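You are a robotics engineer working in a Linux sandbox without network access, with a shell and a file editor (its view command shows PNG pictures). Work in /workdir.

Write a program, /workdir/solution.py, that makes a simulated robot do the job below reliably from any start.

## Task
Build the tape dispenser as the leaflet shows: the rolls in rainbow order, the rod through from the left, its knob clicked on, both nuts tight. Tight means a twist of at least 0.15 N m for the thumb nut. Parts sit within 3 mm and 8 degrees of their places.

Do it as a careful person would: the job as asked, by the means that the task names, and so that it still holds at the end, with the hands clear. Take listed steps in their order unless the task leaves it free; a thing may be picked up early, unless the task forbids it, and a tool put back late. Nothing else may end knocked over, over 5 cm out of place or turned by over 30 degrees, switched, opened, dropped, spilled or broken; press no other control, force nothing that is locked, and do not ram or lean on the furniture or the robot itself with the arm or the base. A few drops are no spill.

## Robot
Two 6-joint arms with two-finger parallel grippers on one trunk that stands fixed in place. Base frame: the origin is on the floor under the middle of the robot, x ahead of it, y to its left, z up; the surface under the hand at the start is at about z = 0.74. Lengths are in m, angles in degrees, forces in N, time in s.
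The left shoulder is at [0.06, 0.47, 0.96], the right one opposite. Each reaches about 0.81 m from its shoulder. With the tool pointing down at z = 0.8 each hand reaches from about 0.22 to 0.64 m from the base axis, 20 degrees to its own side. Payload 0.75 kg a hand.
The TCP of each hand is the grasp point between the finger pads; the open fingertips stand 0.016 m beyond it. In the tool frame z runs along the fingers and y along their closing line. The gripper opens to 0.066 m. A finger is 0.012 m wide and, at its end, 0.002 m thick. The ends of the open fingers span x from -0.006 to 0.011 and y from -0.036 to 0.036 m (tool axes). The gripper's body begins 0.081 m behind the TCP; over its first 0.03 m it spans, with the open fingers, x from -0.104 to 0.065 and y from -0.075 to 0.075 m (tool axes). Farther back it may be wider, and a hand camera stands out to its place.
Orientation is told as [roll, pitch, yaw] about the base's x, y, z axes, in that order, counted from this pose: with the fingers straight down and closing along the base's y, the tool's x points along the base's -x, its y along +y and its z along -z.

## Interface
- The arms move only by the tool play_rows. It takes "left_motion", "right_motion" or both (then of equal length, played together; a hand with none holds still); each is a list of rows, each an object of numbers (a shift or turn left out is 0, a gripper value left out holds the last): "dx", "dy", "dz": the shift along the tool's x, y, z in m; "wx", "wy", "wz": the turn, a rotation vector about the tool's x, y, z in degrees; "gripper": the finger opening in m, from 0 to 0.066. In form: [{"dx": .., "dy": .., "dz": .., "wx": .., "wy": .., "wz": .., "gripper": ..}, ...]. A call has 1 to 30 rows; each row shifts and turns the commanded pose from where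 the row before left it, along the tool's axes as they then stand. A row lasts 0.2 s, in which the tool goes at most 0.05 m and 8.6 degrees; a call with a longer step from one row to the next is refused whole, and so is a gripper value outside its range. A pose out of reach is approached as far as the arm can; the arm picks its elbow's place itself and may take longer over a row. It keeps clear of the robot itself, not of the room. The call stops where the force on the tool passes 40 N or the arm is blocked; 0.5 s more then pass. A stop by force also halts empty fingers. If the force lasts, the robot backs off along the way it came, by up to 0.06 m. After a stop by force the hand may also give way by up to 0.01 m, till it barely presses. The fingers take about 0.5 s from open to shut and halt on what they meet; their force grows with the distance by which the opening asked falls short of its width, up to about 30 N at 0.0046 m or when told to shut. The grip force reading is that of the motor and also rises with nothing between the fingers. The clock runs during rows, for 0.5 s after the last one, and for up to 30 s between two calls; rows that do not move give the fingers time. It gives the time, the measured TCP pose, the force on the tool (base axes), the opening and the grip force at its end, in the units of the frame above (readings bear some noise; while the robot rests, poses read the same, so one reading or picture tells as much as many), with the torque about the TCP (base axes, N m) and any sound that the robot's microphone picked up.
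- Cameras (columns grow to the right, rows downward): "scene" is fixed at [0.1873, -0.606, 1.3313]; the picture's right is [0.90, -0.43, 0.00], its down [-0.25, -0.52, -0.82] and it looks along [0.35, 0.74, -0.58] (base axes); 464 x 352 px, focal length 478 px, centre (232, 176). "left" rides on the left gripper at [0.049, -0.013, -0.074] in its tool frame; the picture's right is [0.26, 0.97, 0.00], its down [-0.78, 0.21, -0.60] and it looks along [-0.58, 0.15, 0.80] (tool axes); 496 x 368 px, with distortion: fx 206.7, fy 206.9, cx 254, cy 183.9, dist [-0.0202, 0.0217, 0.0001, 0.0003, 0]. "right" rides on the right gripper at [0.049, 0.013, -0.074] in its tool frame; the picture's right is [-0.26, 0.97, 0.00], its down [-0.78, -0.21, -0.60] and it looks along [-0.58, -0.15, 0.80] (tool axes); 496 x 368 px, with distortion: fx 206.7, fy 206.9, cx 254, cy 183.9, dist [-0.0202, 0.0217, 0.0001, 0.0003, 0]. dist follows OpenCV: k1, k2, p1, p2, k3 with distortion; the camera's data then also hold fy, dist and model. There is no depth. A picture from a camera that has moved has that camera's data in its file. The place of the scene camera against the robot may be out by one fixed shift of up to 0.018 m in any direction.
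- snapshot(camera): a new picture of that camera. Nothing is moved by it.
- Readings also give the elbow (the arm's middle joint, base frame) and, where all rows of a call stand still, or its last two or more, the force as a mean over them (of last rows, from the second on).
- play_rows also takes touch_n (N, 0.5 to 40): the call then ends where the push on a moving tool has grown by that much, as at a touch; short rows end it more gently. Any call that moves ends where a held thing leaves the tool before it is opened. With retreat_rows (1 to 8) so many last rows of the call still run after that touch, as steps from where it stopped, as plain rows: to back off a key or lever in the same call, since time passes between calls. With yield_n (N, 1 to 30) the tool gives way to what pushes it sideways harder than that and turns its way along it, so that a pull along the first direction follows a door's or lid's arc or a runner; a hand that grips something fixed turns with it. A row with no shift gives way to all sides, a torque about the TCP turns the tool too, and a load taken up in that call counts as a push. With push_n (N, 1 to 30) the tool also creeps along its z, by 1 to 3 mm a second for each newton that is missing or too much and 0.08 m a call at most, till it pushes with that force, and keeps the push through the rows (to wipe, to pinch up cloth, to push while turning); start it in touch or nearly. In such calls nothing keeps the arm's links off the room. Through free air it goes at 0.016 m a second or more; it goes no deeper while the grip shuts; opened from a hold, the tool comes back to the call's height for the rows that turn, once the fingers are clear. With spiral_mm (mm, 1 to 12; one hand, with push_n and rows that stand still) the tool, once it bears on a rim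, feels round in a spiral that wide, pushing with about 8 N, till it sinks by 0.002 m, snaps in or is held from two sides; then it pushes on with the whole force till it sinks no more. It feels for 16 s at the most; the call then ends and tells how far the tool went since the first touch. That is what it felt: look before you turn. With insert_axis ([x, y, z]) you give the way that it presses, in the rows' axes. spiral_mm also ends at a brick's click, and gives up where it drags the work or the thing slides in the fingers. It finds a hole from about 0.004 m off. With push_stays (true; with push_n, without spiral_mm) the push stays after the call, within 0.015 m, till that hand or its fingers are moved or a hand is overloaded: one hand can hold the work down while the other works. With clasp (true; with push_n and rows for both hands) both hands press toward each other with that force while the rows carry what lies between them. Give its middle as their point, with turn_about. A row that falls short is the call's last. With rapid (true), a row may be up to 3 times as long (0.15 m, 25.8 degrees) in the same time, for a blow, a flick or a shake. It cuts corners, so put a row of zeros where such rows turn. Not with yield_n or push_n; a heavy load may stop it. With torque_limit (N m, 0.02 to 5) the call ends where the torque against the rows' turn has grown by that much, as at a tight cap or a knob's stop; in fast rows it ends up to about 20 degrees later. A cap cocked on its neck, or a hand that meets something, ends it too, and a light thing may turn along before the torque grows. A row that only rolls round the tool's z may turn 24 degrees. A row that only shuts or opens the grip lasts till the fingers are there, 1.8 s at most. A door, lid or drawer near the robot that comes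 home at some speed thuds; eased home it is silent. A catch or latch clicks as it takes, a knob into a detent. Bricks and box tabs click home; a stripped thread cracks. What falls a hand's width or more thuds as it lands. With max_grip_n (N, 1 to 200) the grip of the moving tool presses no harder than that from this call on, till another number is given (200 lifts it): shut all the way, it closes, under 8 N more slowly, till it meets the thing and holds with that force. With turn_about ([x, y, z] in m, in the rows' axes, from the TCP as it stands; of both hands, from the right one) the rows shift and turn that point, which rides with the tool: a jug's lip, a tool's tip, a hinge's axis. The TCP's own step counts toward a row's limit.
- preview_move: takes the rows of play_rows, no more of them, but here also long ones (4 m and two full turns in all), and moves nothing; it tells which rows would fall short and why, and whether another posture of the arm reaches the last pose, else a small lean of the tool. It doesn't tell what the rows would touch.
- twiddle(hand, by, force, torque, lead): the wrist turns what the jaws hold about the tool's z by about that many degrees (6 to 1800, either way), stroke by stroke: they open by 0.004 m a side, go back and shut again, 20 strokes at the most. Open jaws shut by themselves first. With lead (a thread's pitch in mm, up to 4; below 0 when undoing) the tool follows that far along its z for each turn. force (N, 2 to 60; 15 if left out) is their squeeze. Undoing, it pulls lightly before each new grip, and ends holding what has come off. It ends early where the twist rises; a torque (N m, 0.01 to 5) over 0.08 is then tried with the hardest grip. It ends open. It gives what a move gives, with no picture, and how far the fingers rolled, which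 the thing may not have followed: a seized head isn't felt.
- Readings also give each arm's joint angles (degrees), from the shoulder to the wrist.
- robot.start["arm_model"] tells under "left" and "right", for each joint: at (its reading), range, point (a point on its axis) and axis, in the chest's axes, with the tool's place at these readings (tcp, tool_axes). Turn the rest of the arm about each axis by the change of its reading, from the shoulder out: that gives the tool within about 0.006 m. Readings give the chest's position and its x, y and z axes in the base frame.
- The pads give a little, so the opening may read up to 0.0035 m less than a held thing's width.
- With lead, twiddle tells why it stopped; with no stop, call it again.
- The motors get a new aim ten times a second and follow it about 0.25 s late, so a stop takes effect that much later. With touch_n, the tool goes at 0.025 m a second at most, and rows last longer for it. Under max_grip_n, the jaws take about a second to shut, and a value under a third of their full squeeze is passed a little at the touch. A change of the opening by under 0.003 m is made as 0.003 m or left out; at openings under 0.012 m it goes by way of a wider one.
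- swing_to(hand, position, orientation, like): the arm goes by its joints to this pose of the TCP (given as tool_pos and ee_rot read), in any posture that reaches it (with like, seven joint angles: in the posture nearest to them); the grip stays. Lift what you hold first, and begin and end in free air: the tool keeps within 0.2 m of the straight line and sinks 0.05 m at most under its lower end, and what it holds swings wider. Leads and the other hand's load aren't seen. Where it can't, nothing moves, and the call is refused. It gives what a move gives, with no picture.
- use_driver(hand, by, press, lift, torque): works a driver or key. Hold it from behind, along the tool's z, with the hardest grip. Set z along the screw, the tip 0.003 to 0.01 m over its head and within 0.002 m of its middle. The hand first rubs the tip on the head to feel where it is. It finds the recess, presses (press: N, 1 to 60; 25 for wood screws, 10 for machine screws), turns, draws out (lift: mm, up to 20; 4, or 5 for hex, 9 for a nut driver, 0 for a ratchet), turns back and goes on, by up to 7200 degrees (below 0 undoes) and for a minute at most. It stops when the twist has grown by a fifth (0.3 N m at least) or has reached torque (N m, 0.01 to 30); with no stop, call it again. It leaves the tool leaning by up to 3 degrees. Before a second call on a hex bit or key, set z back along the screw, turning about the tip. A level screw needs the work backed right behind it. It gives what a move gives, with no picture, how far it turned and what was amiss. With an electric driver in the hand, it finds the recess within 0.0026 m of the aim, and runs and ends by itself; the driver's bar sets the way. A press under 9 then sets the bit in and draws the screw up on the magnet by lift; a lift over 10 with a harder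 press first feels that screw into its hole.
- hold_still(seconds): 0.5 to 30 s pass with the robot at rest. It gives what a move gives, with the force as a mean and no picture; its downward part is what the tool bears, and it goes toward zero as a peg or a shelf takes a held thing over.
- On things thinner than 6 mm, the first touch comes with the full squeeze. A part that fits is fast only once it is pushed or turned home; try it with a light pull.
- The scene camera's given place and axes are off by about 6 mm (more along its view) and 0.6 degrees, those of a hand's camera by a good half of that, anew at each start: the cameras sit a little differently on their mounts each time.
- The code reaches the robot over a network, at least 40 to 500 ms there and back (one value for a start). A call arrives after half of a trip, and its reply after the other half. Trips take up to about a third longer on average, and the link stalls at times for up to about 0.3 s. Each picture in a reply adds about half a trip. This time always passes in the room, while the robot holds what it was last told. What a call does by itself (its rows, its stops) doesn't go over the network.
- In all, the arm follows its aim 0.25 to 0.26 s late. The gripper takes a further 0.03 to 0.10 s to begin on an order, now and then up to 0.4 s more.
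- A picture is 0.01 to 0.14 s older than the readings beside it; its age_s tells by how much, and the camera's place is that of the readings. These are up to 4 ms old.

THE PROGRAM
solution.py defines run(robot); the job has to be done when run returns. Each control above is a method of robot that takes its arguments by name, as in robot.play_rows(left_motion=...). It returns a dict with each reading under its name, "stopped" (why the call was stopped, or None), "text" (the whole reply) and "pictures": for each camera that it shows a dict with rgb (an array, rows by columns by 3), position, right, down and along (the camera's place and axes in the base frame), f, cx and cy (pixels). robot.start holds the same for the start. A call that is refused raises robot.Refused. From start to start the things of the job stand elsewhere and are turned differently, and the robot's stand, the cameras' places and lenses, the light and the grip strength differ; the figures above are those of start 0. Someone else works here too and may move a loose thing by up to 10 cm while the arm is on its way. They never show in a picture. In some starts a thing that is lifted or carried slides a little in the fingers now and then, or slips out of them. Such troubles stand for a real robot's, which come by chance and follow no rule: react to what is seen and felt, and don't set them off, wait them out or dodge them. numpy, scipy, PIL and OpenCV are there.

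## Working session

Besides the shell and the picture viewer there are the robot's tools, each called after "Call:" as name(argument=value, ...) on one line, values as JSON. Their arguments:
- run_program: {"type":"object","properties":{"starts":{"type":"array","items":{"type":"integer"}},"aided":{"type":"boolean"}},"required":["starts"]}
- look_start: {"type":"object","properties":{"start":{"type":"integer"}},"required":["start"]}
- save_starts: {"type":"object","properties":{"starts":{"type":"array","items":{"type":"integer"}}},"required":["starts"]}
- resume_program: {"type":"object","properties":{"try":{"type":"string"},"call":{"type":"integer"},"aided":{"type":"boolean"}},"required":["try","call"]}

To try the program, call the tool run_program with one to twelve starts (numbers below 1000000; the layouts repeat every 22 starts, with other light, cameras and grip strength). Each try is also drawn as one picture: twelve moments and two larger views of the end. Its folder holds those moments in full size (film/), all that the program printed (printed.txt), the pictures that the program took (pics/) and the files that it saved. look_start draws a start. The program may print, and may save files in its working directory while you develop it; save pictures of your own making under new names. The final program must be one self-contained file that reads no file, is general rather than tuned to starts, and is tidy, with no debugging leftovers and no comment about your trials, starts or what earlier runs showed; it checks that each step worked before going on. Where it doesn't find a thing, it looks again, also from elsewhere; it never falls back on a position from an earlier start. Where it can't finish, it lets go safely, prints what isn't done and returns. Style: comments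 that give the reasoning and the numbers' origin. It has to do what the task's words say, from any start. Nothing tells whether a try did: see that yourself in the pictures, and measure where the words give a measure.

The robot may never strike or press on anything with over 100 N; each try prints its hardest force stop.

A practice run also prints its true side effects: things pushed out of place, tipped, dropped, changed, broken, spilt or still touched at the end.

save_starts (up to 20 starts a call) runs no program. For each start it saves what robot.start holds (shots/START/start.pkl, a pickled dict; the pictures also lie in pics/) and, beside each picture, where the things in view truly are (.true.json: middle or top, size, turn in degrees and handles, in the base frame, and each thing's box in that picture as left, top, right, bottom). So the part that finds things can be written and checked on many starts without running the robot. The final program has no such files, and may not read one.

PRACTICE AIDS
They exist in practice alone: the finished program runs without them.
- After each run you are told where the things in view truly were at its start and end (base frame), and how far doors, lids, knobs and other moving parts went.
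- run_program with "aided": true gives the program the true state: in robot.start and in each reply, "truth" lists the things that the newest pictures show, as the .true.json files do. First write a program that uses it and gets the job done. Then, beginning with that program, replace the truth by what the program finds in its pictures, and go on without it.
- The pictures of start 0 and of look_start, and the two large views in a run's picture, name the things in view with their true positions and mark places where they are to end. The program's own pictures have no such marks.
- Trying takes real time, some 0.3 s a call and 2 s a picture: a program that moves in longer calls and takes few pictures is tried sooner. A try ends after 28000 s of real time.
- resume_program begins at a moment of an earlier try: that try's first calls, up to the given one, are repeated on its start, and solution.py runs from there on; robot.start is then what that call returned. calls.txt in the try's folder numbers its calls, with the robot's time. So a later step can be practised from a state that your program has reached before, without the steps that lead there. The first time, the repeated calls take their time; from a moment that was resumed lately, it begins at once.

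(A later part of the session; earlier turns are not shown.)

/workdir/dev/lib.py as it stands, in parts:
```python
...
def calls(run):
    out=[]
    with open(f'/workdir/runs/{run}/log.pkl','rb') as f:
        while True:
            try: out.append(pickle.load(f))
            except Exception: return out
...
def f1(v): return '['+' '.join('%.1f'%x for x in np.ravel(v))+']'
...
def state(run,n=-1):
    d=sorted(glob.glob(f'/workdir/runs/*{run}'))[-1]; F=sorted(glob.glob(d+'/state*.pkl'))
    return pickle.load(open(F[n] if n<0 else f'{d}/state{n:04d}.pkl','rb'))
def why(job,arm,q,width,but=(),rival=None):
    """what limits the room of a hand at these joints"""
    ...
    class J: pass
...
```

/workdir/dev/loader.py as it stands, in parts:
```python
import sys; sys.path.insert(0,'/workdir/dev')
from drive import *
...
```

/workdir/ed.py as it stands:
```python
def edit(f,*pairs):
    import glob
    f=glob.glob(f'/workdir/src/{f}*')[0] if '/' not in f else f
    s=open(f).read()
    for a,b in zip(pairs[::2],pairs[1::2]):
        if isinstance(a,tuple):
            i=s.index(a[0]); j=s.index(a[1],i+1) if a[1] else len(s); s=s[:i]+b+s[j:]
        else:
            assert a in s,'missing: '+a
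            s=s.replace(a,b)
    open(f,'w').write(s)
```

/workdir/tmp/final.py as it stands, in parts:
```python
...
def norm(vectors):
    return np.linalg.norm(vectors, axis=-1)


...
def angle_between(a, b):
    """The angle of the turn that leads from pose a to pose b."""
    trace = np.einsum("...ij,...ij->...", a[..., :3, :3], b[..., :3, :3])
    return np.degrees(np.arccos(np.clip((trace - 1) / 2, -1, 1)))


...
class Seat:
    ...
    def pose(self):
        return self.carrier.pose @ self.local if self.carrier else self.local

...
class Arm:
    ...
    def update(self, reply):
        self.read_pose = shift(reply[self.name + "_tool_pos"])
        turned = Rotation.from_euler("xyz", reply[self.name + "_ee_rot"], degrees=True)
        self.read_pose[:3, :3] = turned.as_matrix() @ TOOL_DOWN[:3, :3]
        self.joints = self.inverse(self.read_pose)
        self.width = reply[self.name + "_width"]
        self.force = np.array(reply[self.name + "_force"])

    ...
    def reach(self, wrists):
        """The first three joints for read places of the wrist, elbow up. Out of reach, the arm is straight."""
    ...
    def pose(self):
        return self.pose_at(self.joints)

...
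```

```bash
cd /workdir && python - <<'EOF'
import sys; sys.path.insert(0,'/workdir')
from ed import edit
edit('/workdir/p',"| cut -c1-${W:-150}","| sed -E \"s/play_rows \\{.(left|right) hand out of reach[^(]*\\(row [0-9]+: /REACH /; s/ \\| [a-z ]+ [0-9.]+\\/0 / > /g\" | awk '{k=($2==\"REACH\"); if (!(k&&p)) print; p=k}' | cut -c1-${W:-150}")
EOF
cat > tmp/k.py <<'EOF'
import sys,re; sys.path.insert(0,'/workdir/dev')
from lib import *
seen=set()
for d in sorted(glob.glob('runs/019*')):
    run=d.split('/')[1]; L=calls(run); J=state(run); last=None; n_=0
    for n,l in enumerate(L):
        for a in J.arms:
            m=l['r'].get(a.name+' hand out of reach, approached as far as the arm can')
            if m and 'meet' in m:
                a.update(l['r']); M=a.read_pose; n_+=1
                t=re.sub(r'[0-9.]+','N',m)
                if t not in seen: seen.add(t); print(m[:330])
                if last is None or norm(M[:3,3]-last[:3,3])>.02 or angle_between(M,last)>20:
                    print(run[9:],n,a.name[0],f1(M[:3,3]/MM),'x',M[:2,0],'z',M[:2,2],'w%.0f'%(a.width/MM),'true',f1(a.pose[:3,3]/MM),why(J,a,a.joints,a.width,J.world.things).split(']')[1])
                last=M
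EOF
python tmp/k.py 2>&1 | cut -c1-330 | head -50
```

```text
row 1 (row 1: the arm would meet the robot's body; short by 0.008 m and 1.0 degrees)
23 853 r [210.6 -102.5 840.8] x [ 0.62  0.79] z [ 0.06  0.00] w32 true [209.1 -106.7 842.9]  beam 1.4
23 997 r [210.9 -101.1 841.8] x [ 0.61  0.79] z [ 0.06  0.01] w32 true [209.5 -105.3 843.9]  beam 1.8
23 1138 r [208.7 -102.8 843.9] x [ 0.62  0.79] z [ 0.06 -0.00] w32 true [207.1 -107.0 846.1]  beam 1.3
28 851 r [259.2 -147.8 788.1] x [-0.36 -0.90] z [ 0.37  0.09] w21 true [258.6 -149.0 787.4]  beam -2.8, rival 8.3
30 521 l [259.5 -0.2 813.1] x [-0.17  0.75] z [ 0.53 -0.48] w21 true [260.1 -1.4 814.7]  beam -6.3, rival -4.4
row 2 (row 2: the arm would meet the other arm; short by 0.003 m and 0.0 degrees)
36 809 l [351.6 -13.8 781.0] x [ 0.36  0.93] z [ 0.01  0.08] w21 true [352.0 -11.3 780.9]  
36 823 r [470.3 -55.2 929.2] x [-0.04  0.92] z [ 0.41  0.37] w66 true [472.0 -55.2 929.6]  rival -6.8
36 837 r [547.0 14.3 933.4] x [ 0.87 -0.14] z [ 0.48  0.40] w66 true [548.8 14.5 933.7]  rival -8.3
36 843 l [285.7 9.5 768.3] x [ 0.64  0.77] z [ 0.04  0.05] w22 true [286.1 11.9 768.2]  beam 4.2, rival 7.3, clutter fingers -92.2, clutter body 1.4
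39 846 r [219.3 26.3 827.8] x [ 0.61  0.79] z [-0.01 -0.04] w33 true [217.0 34.3 827.2]  beam 1.4
39 988 r [217.1 24.5 829.1] x [ 0.61  0.79] z [-0.01 -0.04] w33 true [214.8 32.5 828.4]  beam 0.1
39 993 r [218.4 24.0 807.3] x [ 0.61  0.79] z [-0.01 -0.05] w32 true [216.1 31.9 806.6]  beam -5.4
39 1132 r [216.6 24.5 830.4] x [ 0.61  0.79] z [-0.01 -0.04] w33 true [214.3 32.5 829.8]  beam 0.9
39 1296 r [221.1 31.3 804.6] x [-0.41 -0.91] z [-0.01 -0.04] w24 true [218.8 39.2 803.9]  beam -2.6
39 1300 r [221.2 26.5 795.7] x [-0.81 -0.59] z [-0.01 -0.06] w33 true [218.9 34.4 794.9]  beam -4.5
40 712 l [220.3 108.4 830.8] x [ 0.07 -1.00] z [ 0.00  0.00] w33 true [223.0 109.8 831.4]  beam 7.3
40 748 l [218.3 110.3 803.7] x [ 0.33  0.94] z [-0.01  0.01] w22 true [220.8 111.6 804.3]  beam 0.9
40 782 l [208.6 107.0 821.7] x [ 0.29 -0.96] z [ 0.13  0.01] w33 true [211.4 108.2 822.4]  beam -7.2
40 882 l [218.6 115.3 810.5] x [-0.29 -0.96] z [-0.01  0.02] w24 true [221.1 116.6 811.1]  beam 2.0
40 888 l [214.0 120.2 800.7] x [ 0.07 -1.00] z [-0.02  0.04] w33 true [216.4 121.5 801.3]  beam -4.7
```

```bash
cd /workdir && for s in 23 26 27 30 36; do echo "== $s"; R=019 ./p $s 0 2000 | grep -v STATE | grep -B4 --no-group-separator "base is not seen" | cut -c1-120; done
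```

```text
== 23
#505 gone [0.4 0.5 -8.9] [1.9 1.7 6.2]
#506 plate [0.4 0.5 3.5 -0.0 -0.2 -0.0]
#508 LOW base 0.57/51 [0.2 -0.2 -0.0 0.0 -0.0 0.3]
#508 LOW base 0.57/0 [0.2 -0.2 -0.0 0.0 -0.0 0.3]
Looking again: the base is not seen where it was expected
#522 gone [0.9 0.2 -8.9] [1.7 2.5 6.7]
#523 plate [0.0 -0.2 3.1 0.1 0.0 0.2]
#525 LOW base 0.57/54 [-0.2 0.6 0.0 0.0 -0.0 -0.1]
#525 LOW base 0.57/0 [-0.2 0.6 0.0 0.0 -0.0 -0.1]
Looking again: the base is not seen where it was expected
== 26
#1116 twist 30 q6 6 [0.05, 0.37, 0.37] [0.0 1.7 24.1]
#1119 twist -166 q6 -160 [-0.11, 0.07, -0.03] [1.6 2.6 -0.5]
#1120 LOW base 0.59/17 [-0.1 -0.8 0.0 -0.0 -0.0 0.2]
#1120 LOW base 0.59/0 [-0.1 -0.8 0.0 -0.0 -0.0 0.2]
Looking again: the base is not seen where it was expected
 #1179 play_rows {'stopped': 'stopped in row 7 (right hand): the torque grew by the amount asked; the commanded pose is 
#1179 twist 30 q6 -143 [0.23, -0.25, 0.01] [-3.3 -1.7 -0.3]
#1184 LOW base 0.31/48 [0.4 0.5 0.0 -0.0 -0.0 0.4]
#1184 LOW base 0.31/0 [0.4 0.5 0.0 -0.0 -0.0 0.4]
Looking again: the base is not seen where it was expected
== 27
#691 twist 290 q6 -130 [0.05, -0.04, 0.04] [0.5 -1.1 5.3]
#695 twist -291 q6 160 [-0.01, -0.04, -0.07] [-1.1 0.8 -2.7]
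#696 LOW base 0.36/33 [0.6 -1.7 0.0 0.0 0.0 -0.1]
#696 LOW base 0.36/0 [0.6 -1.7 0.0 0.0 0.0 -0.1]
Looking again: the base is not seen where it was expected
#753 twist 290 q6 -131 [0.18, 0.09, -0.04] [2.9 -5.3 5.0]
#757 twist -291 q6 160 [0.15, 0.11, -0.06] [2.0 -3.5 -2.4]
#758 LOW base 0.52/29 [-1.5 -2.0 0.0 0.0 0.0 -0.1]
#758 LOW base 0.52/0 [-1.5 -2.0 0.0 0.0 0.0 -0.1]
Looking again: the base is not seen where it was expected
#822 twist 290 q6 -131 [-0.3, -0.31, -0.01] [-3.4 -0.1 1.7]
#826 twist -292 q6 160 [0.16, 0.06, -0.14] [2.8 -2.7 -2.4]
#827 LOW base 0.34/29 [-2.5 -0.5 0.0 -0.0 -0.0 -1.3]
#827 LOW base 0.34/0 [-2.5 -0.5 0.0 -0.0 -0.0 -1.3]
Looking again: the base is not seen where it was expected
#884 twist 290 q6 -130 [-0.27, -0.18, 0.01] [0.7 -2.0 7.0]
#888 twist -290 q6 160 [-0.09, -0.09, -0.08] [0.3 -1.4 -3.8]
#889 LOW base 0.43/28 [-2.1 -2.9 0.0 -0.0 -0.0 -0.6]
#889 LOW base 0.43/0 [-2.1 -2.9 0.0 -0.0 -0.0 -0.6]
Looking again: the base is not seen where it was expected
#954 twist 290 q6 -131 [-0.31, -0.19, 0.07] [-0.2 -3.5 5.0]
#958 twist -292 q6 160 [0.0, 0.01, 0.0] [2.2 -3.7 -3.7]
#959 LOW base 0.52/29 [-2.9 -1.3 0.0 -0.0 0.0 0.8]
#959 LOW base 0.52/0 [-2.9 -1.3 0.0 -0.0 0.0 0.8]
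Looking again: the base is not seen where it was expected
== 30
 #519 REACH the arm can't take that pose from this postu
#522 feed 0 aim [0.0 0.0 0.0] start [22.2 -31.5 75.6]
#525 LOW base 0.27/241 [0.5 0.9 -0.0 0.0 -0.0 -3.3]
#525 LOW base 0.27/0 [0.5 0.9 -0.0 0.0 -0.0 -3.3]
Looking again: the base is not seen where it was expected
#532 LOW base 0.28/262 [0.5 0.7 -0.0 0.0 -0.0 -3.4]
#532 LOW base 0.28/0 [0.5 0.7 -0.0 0.0 -0.0 -3.4]
Looking again: the base is not seen where it was expected
#875 see r base 0.00/5 d0.0,0.0 | rod 1.00/37 d1.2,0.8
#879 feed 0 aim [0.0 0.0 0.0] start [-1.6 -1.9 -1.0]
#881 LOW base 0.05/19 [0.4 -0.0 0.0 0.0 0.0 -0.1]
#881 LOW base 0.05/0 [0.4 -0.0 0.0 0.0 0.0 -0.1]
Looking again: the base is not seen where it was expected
== 36
 #809 REACH the arm would meet the other arm; short by 0
#810 feed 1 aim [0.0 -0.0 0.0] start [-1.2 -0.0 -0.1]
#813 LOW base 0.59/208 [2.5 1.1 -0.0 0.0 0.0 -0.2]
#813 LOW base 0.59/0 [2.5 1.1 -0.0 0.0 0.0 -0.2]
Looking again: the base is not seen where it was expected
```

```bash
cd /workdir && ./v 23 0 508 26:1120 26:1184 27:696 27:827
```

```text
(no output)
```

View /workdir/tmp/a.png

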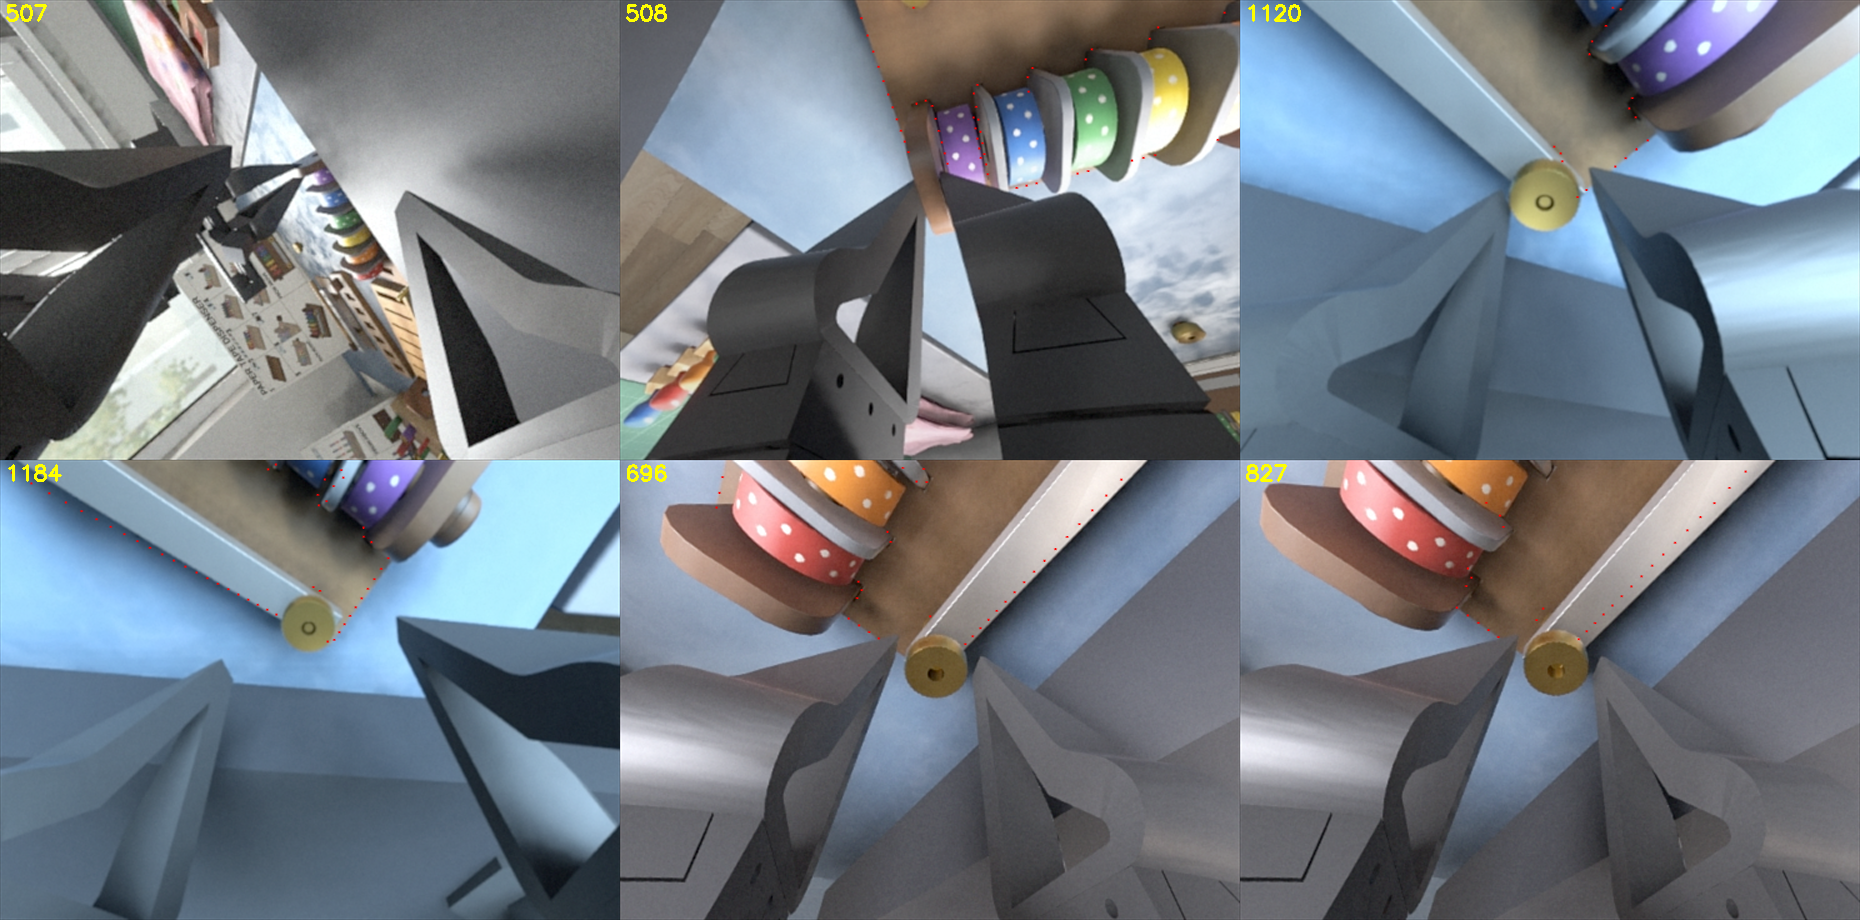

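```bash
cd /workdir && R=019 W=140 ./p 30 495 600 | grep -v "STATE"; echo ======; R=019 W=140 ./p 36 690 931 | grep -v "STATE\| see " | tail -42
```

```text
#495 gone [0.5 0.7 -11.3] [-0.7 -0.8 5.5]
#496 plate [0.2 0.9 0.6 -0.3 -0.0 0.3]
#498 see lr base 0.77/164 d0.4,0.0 > d0.4,0.0 | end pla 0.77/52 d0.7,0.6 > d0.7,0.6
#498 plate [-0.0 0.5 1.3 0.1 0.3 -0.0]
#503 see lr base 0.74/194 d0.1,0.1 > d0.1,0.1 | end pla 0.68/71 d0.4,0.5 > d0.4,0.5 | violet 0.88/34 d0.7,0.2
#503 rests end plate [-0.0 -0.2 -0.4 -0.1 0.4 -0.2]
#503 fetch rod left 5.8 lean 35 to base [-4.0 24.0 33.0]
#505 see l rest 0.68/115 d1.4,0.1 | rod 0.87/103 d2.1,0.2
#509 grip rod [-0.7 0.1 -0.6 0.2 0.2 -0.2] width 20.7 of 22
#515 see lr base 0.83/253 d0.5,0.0 | rod 0.79/75 d1.5,0.4 > d1.5,0.4
#518 see lr base 0.82/256 d0.1,0.0 | rod 0.79/85 d0.9,0.2 > d3.7,0.5
 #519 REACH the arm can't take that pose from this postu
#522 feed 0 aim [0.0 0.0 0.0] start [22.2 -31.5 75.6]
#525 LOW base 0.27/241 [0.5 0.9 -0.0 0.0 -0.0 -3.3]
#525 LOW base 0.27/0 [0.5 0.9 -0.0 0.0 -0.0 -3.3]
Looking again: the base is not seen where it was expected
#532 LOW base 0.28/262 [0.5 0.7 -0.0 0.0 -0.0 -3.4]
#532 LOW base 0.28/0 [0.5 0.7 -0.0 0.0 -0.0 -3.4]
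Looking again: the base is not seen where it was expected
#558 LOW base 0.35/972 [-1.2 0.4 0.0 -0.0 -0.0 -3.5]
#564 see lr base 0.35/972 d1.3,3.5 > d42.3,3.6 | plate r 0.93/908 d0.2,0.0 | roll ra 0.85/1112 d0.7,0.5 | rest 0.89/1688 d2.3,0.4 | end pla 
#571 see lr rod 0.93/208 d3.3,0.3
#571 rests rod [-0.5 3.2 0.1 0.0 0.2 0.2]
======
#743 gone [10.4 -0.1 3.3] [-11.5 13.5 3.5]
#750 feed 0 aim [0.0 0.0 0.0] start [0.5 -0.3 0.4]
#753 gone [8.1 -0.8 4.0] [-10.4 15.5 3.9]
#758 feed 1 aim [0.0 0.0 -0.0] start [-0.6 -0.5 -1.1]
#761 gone [9.5 -0.3 2.6] [-5.2 9.4 3.2]
#764 feed 2 aim [0.0 0.2 -0.4] start [0.5 -0.0 -0.2]
#767 gone [11.2 -1.1 3.2] [-11.4 15.1 3.2]
#774 feed 0 aim [0.0 0.0 0.0] start [-0.8 -0.9 -0.2]
#777 gone [7.5 -0.9 4.9] [-10.4 18.2 2.5]
#779 feed 1 aim [0.0 -0.0 0.0] start [0.9 -0.0 0.4]
#782 gone [9.4 -1.0 4.6] [-10.7 19.6 3.4]
#785 feed 2 aim [0.0 -0.1 -0.2] start [0.3 -0.6 -0.3]
#788 gone [9.7 -0.7 4.1] [-12.3 20.6 4.6]
#795 feed 0 aim [0.0 0.0 0.0] start [0.1 -0.9 0.1]
#798 gone [13.3 -1.2 0.0] [-11.2 20.0 2.8]
#805 feed 0 aim [0.0 0.0 0.0] start [-0.4 -0.4 -0.7]
#808 gone [8.5 -1.1 -1.0] [-12.2 28.5 4.9]
 #809 REACH the arm would meet the other arm; short by 0
#810 feed 1 aim [0.0 -0.0 0.0] start [-1.2 -0.0 -0.1]
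#813 LOW base 0.59/208 [2.5 1.1 -0.0 0.0 0.0 -0.2]
#813 LOW base 0.59/0 [2.5 1.1 -0.0 0.0 0.0 -0.2]
Looking again: the base is not seen where it was expected
 #814 REACH the arm would meet the other arm; short by 0
 #817 swing_to {'stopped': 'stopped (left hand): the arm was blocked (arm near the other arm); the commanded pose is now the measured o
 #823 REACH the arm would meet the other arm; short by 
#842 LOW end plate 0.50/139 [1.2 0.8 -0.1 -0.0 -0.5 -0.7]
#842 LOW end plate 0.58/159 [0.1 0.3 0.1 -0.4 0.6 -0.4]
#842 LOW divider 0.56/94 [0.8 0.5 -0.1 0.2 0.3 0.2]
 #843 REACH the arm would meet the robot's body; short b
#847 LOW rod 0.32/193 [0.9 0.8 0.2 -0.3 -0.1 0.2]
#847 LOW rod 0.32/0 [0.9 0.8 0.2 -0.3 -0.1 0.2]
Looking again: the rod is not seen where it was expected
#873 LOW base 0.06/669 [-1.2 0.8 -0.0 0.0 -0.0 -0.1]
#873 LOW base 0.06/0 [-1.2 0.8 -0.0 0.0 -0.0 -0.1]
 #874 play_rows {'heard': 'thud, thud, thud, thud'}
#878 LOW rod 0.37/195 [0.1 -0.2 2.3 -0.1 -1.0 -0.3]
#885 LOW rod 0.34/214 [-0.5 0.4 0.2 -0.0 -1.8 1.0]
#885 LOW rod 0.34/0 [-0.5 0.4 0.2 -0.0 -1.8 1.0]
Looking again: the rod is not seen where it was expected
#931 LOW rod 0.32/886 [-0.1 0.2 -0.0 -0.0 -0.6 -0.1]
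#931 LOW rod 0.32/0 [-0.1 0.2 -0.0 -0.0 -0.6 -0.1]
Looking again: the base is nowhere to be seen
```

```bash
cd /workdir && wc -l src/*
```

```text
   116 src/00_head.py
   232 src/10_shapes.py
   133 src/15_kinds.py
   100 src/20_arm.py
   354 src/30_vision.py
   275 src/40_plan.py
   302 src/45_find.py
   105 src/47_station.py
   143 src/50_motion.py
   199 src/55_handle.py
   377 src/60_job.py
  2336 total
```

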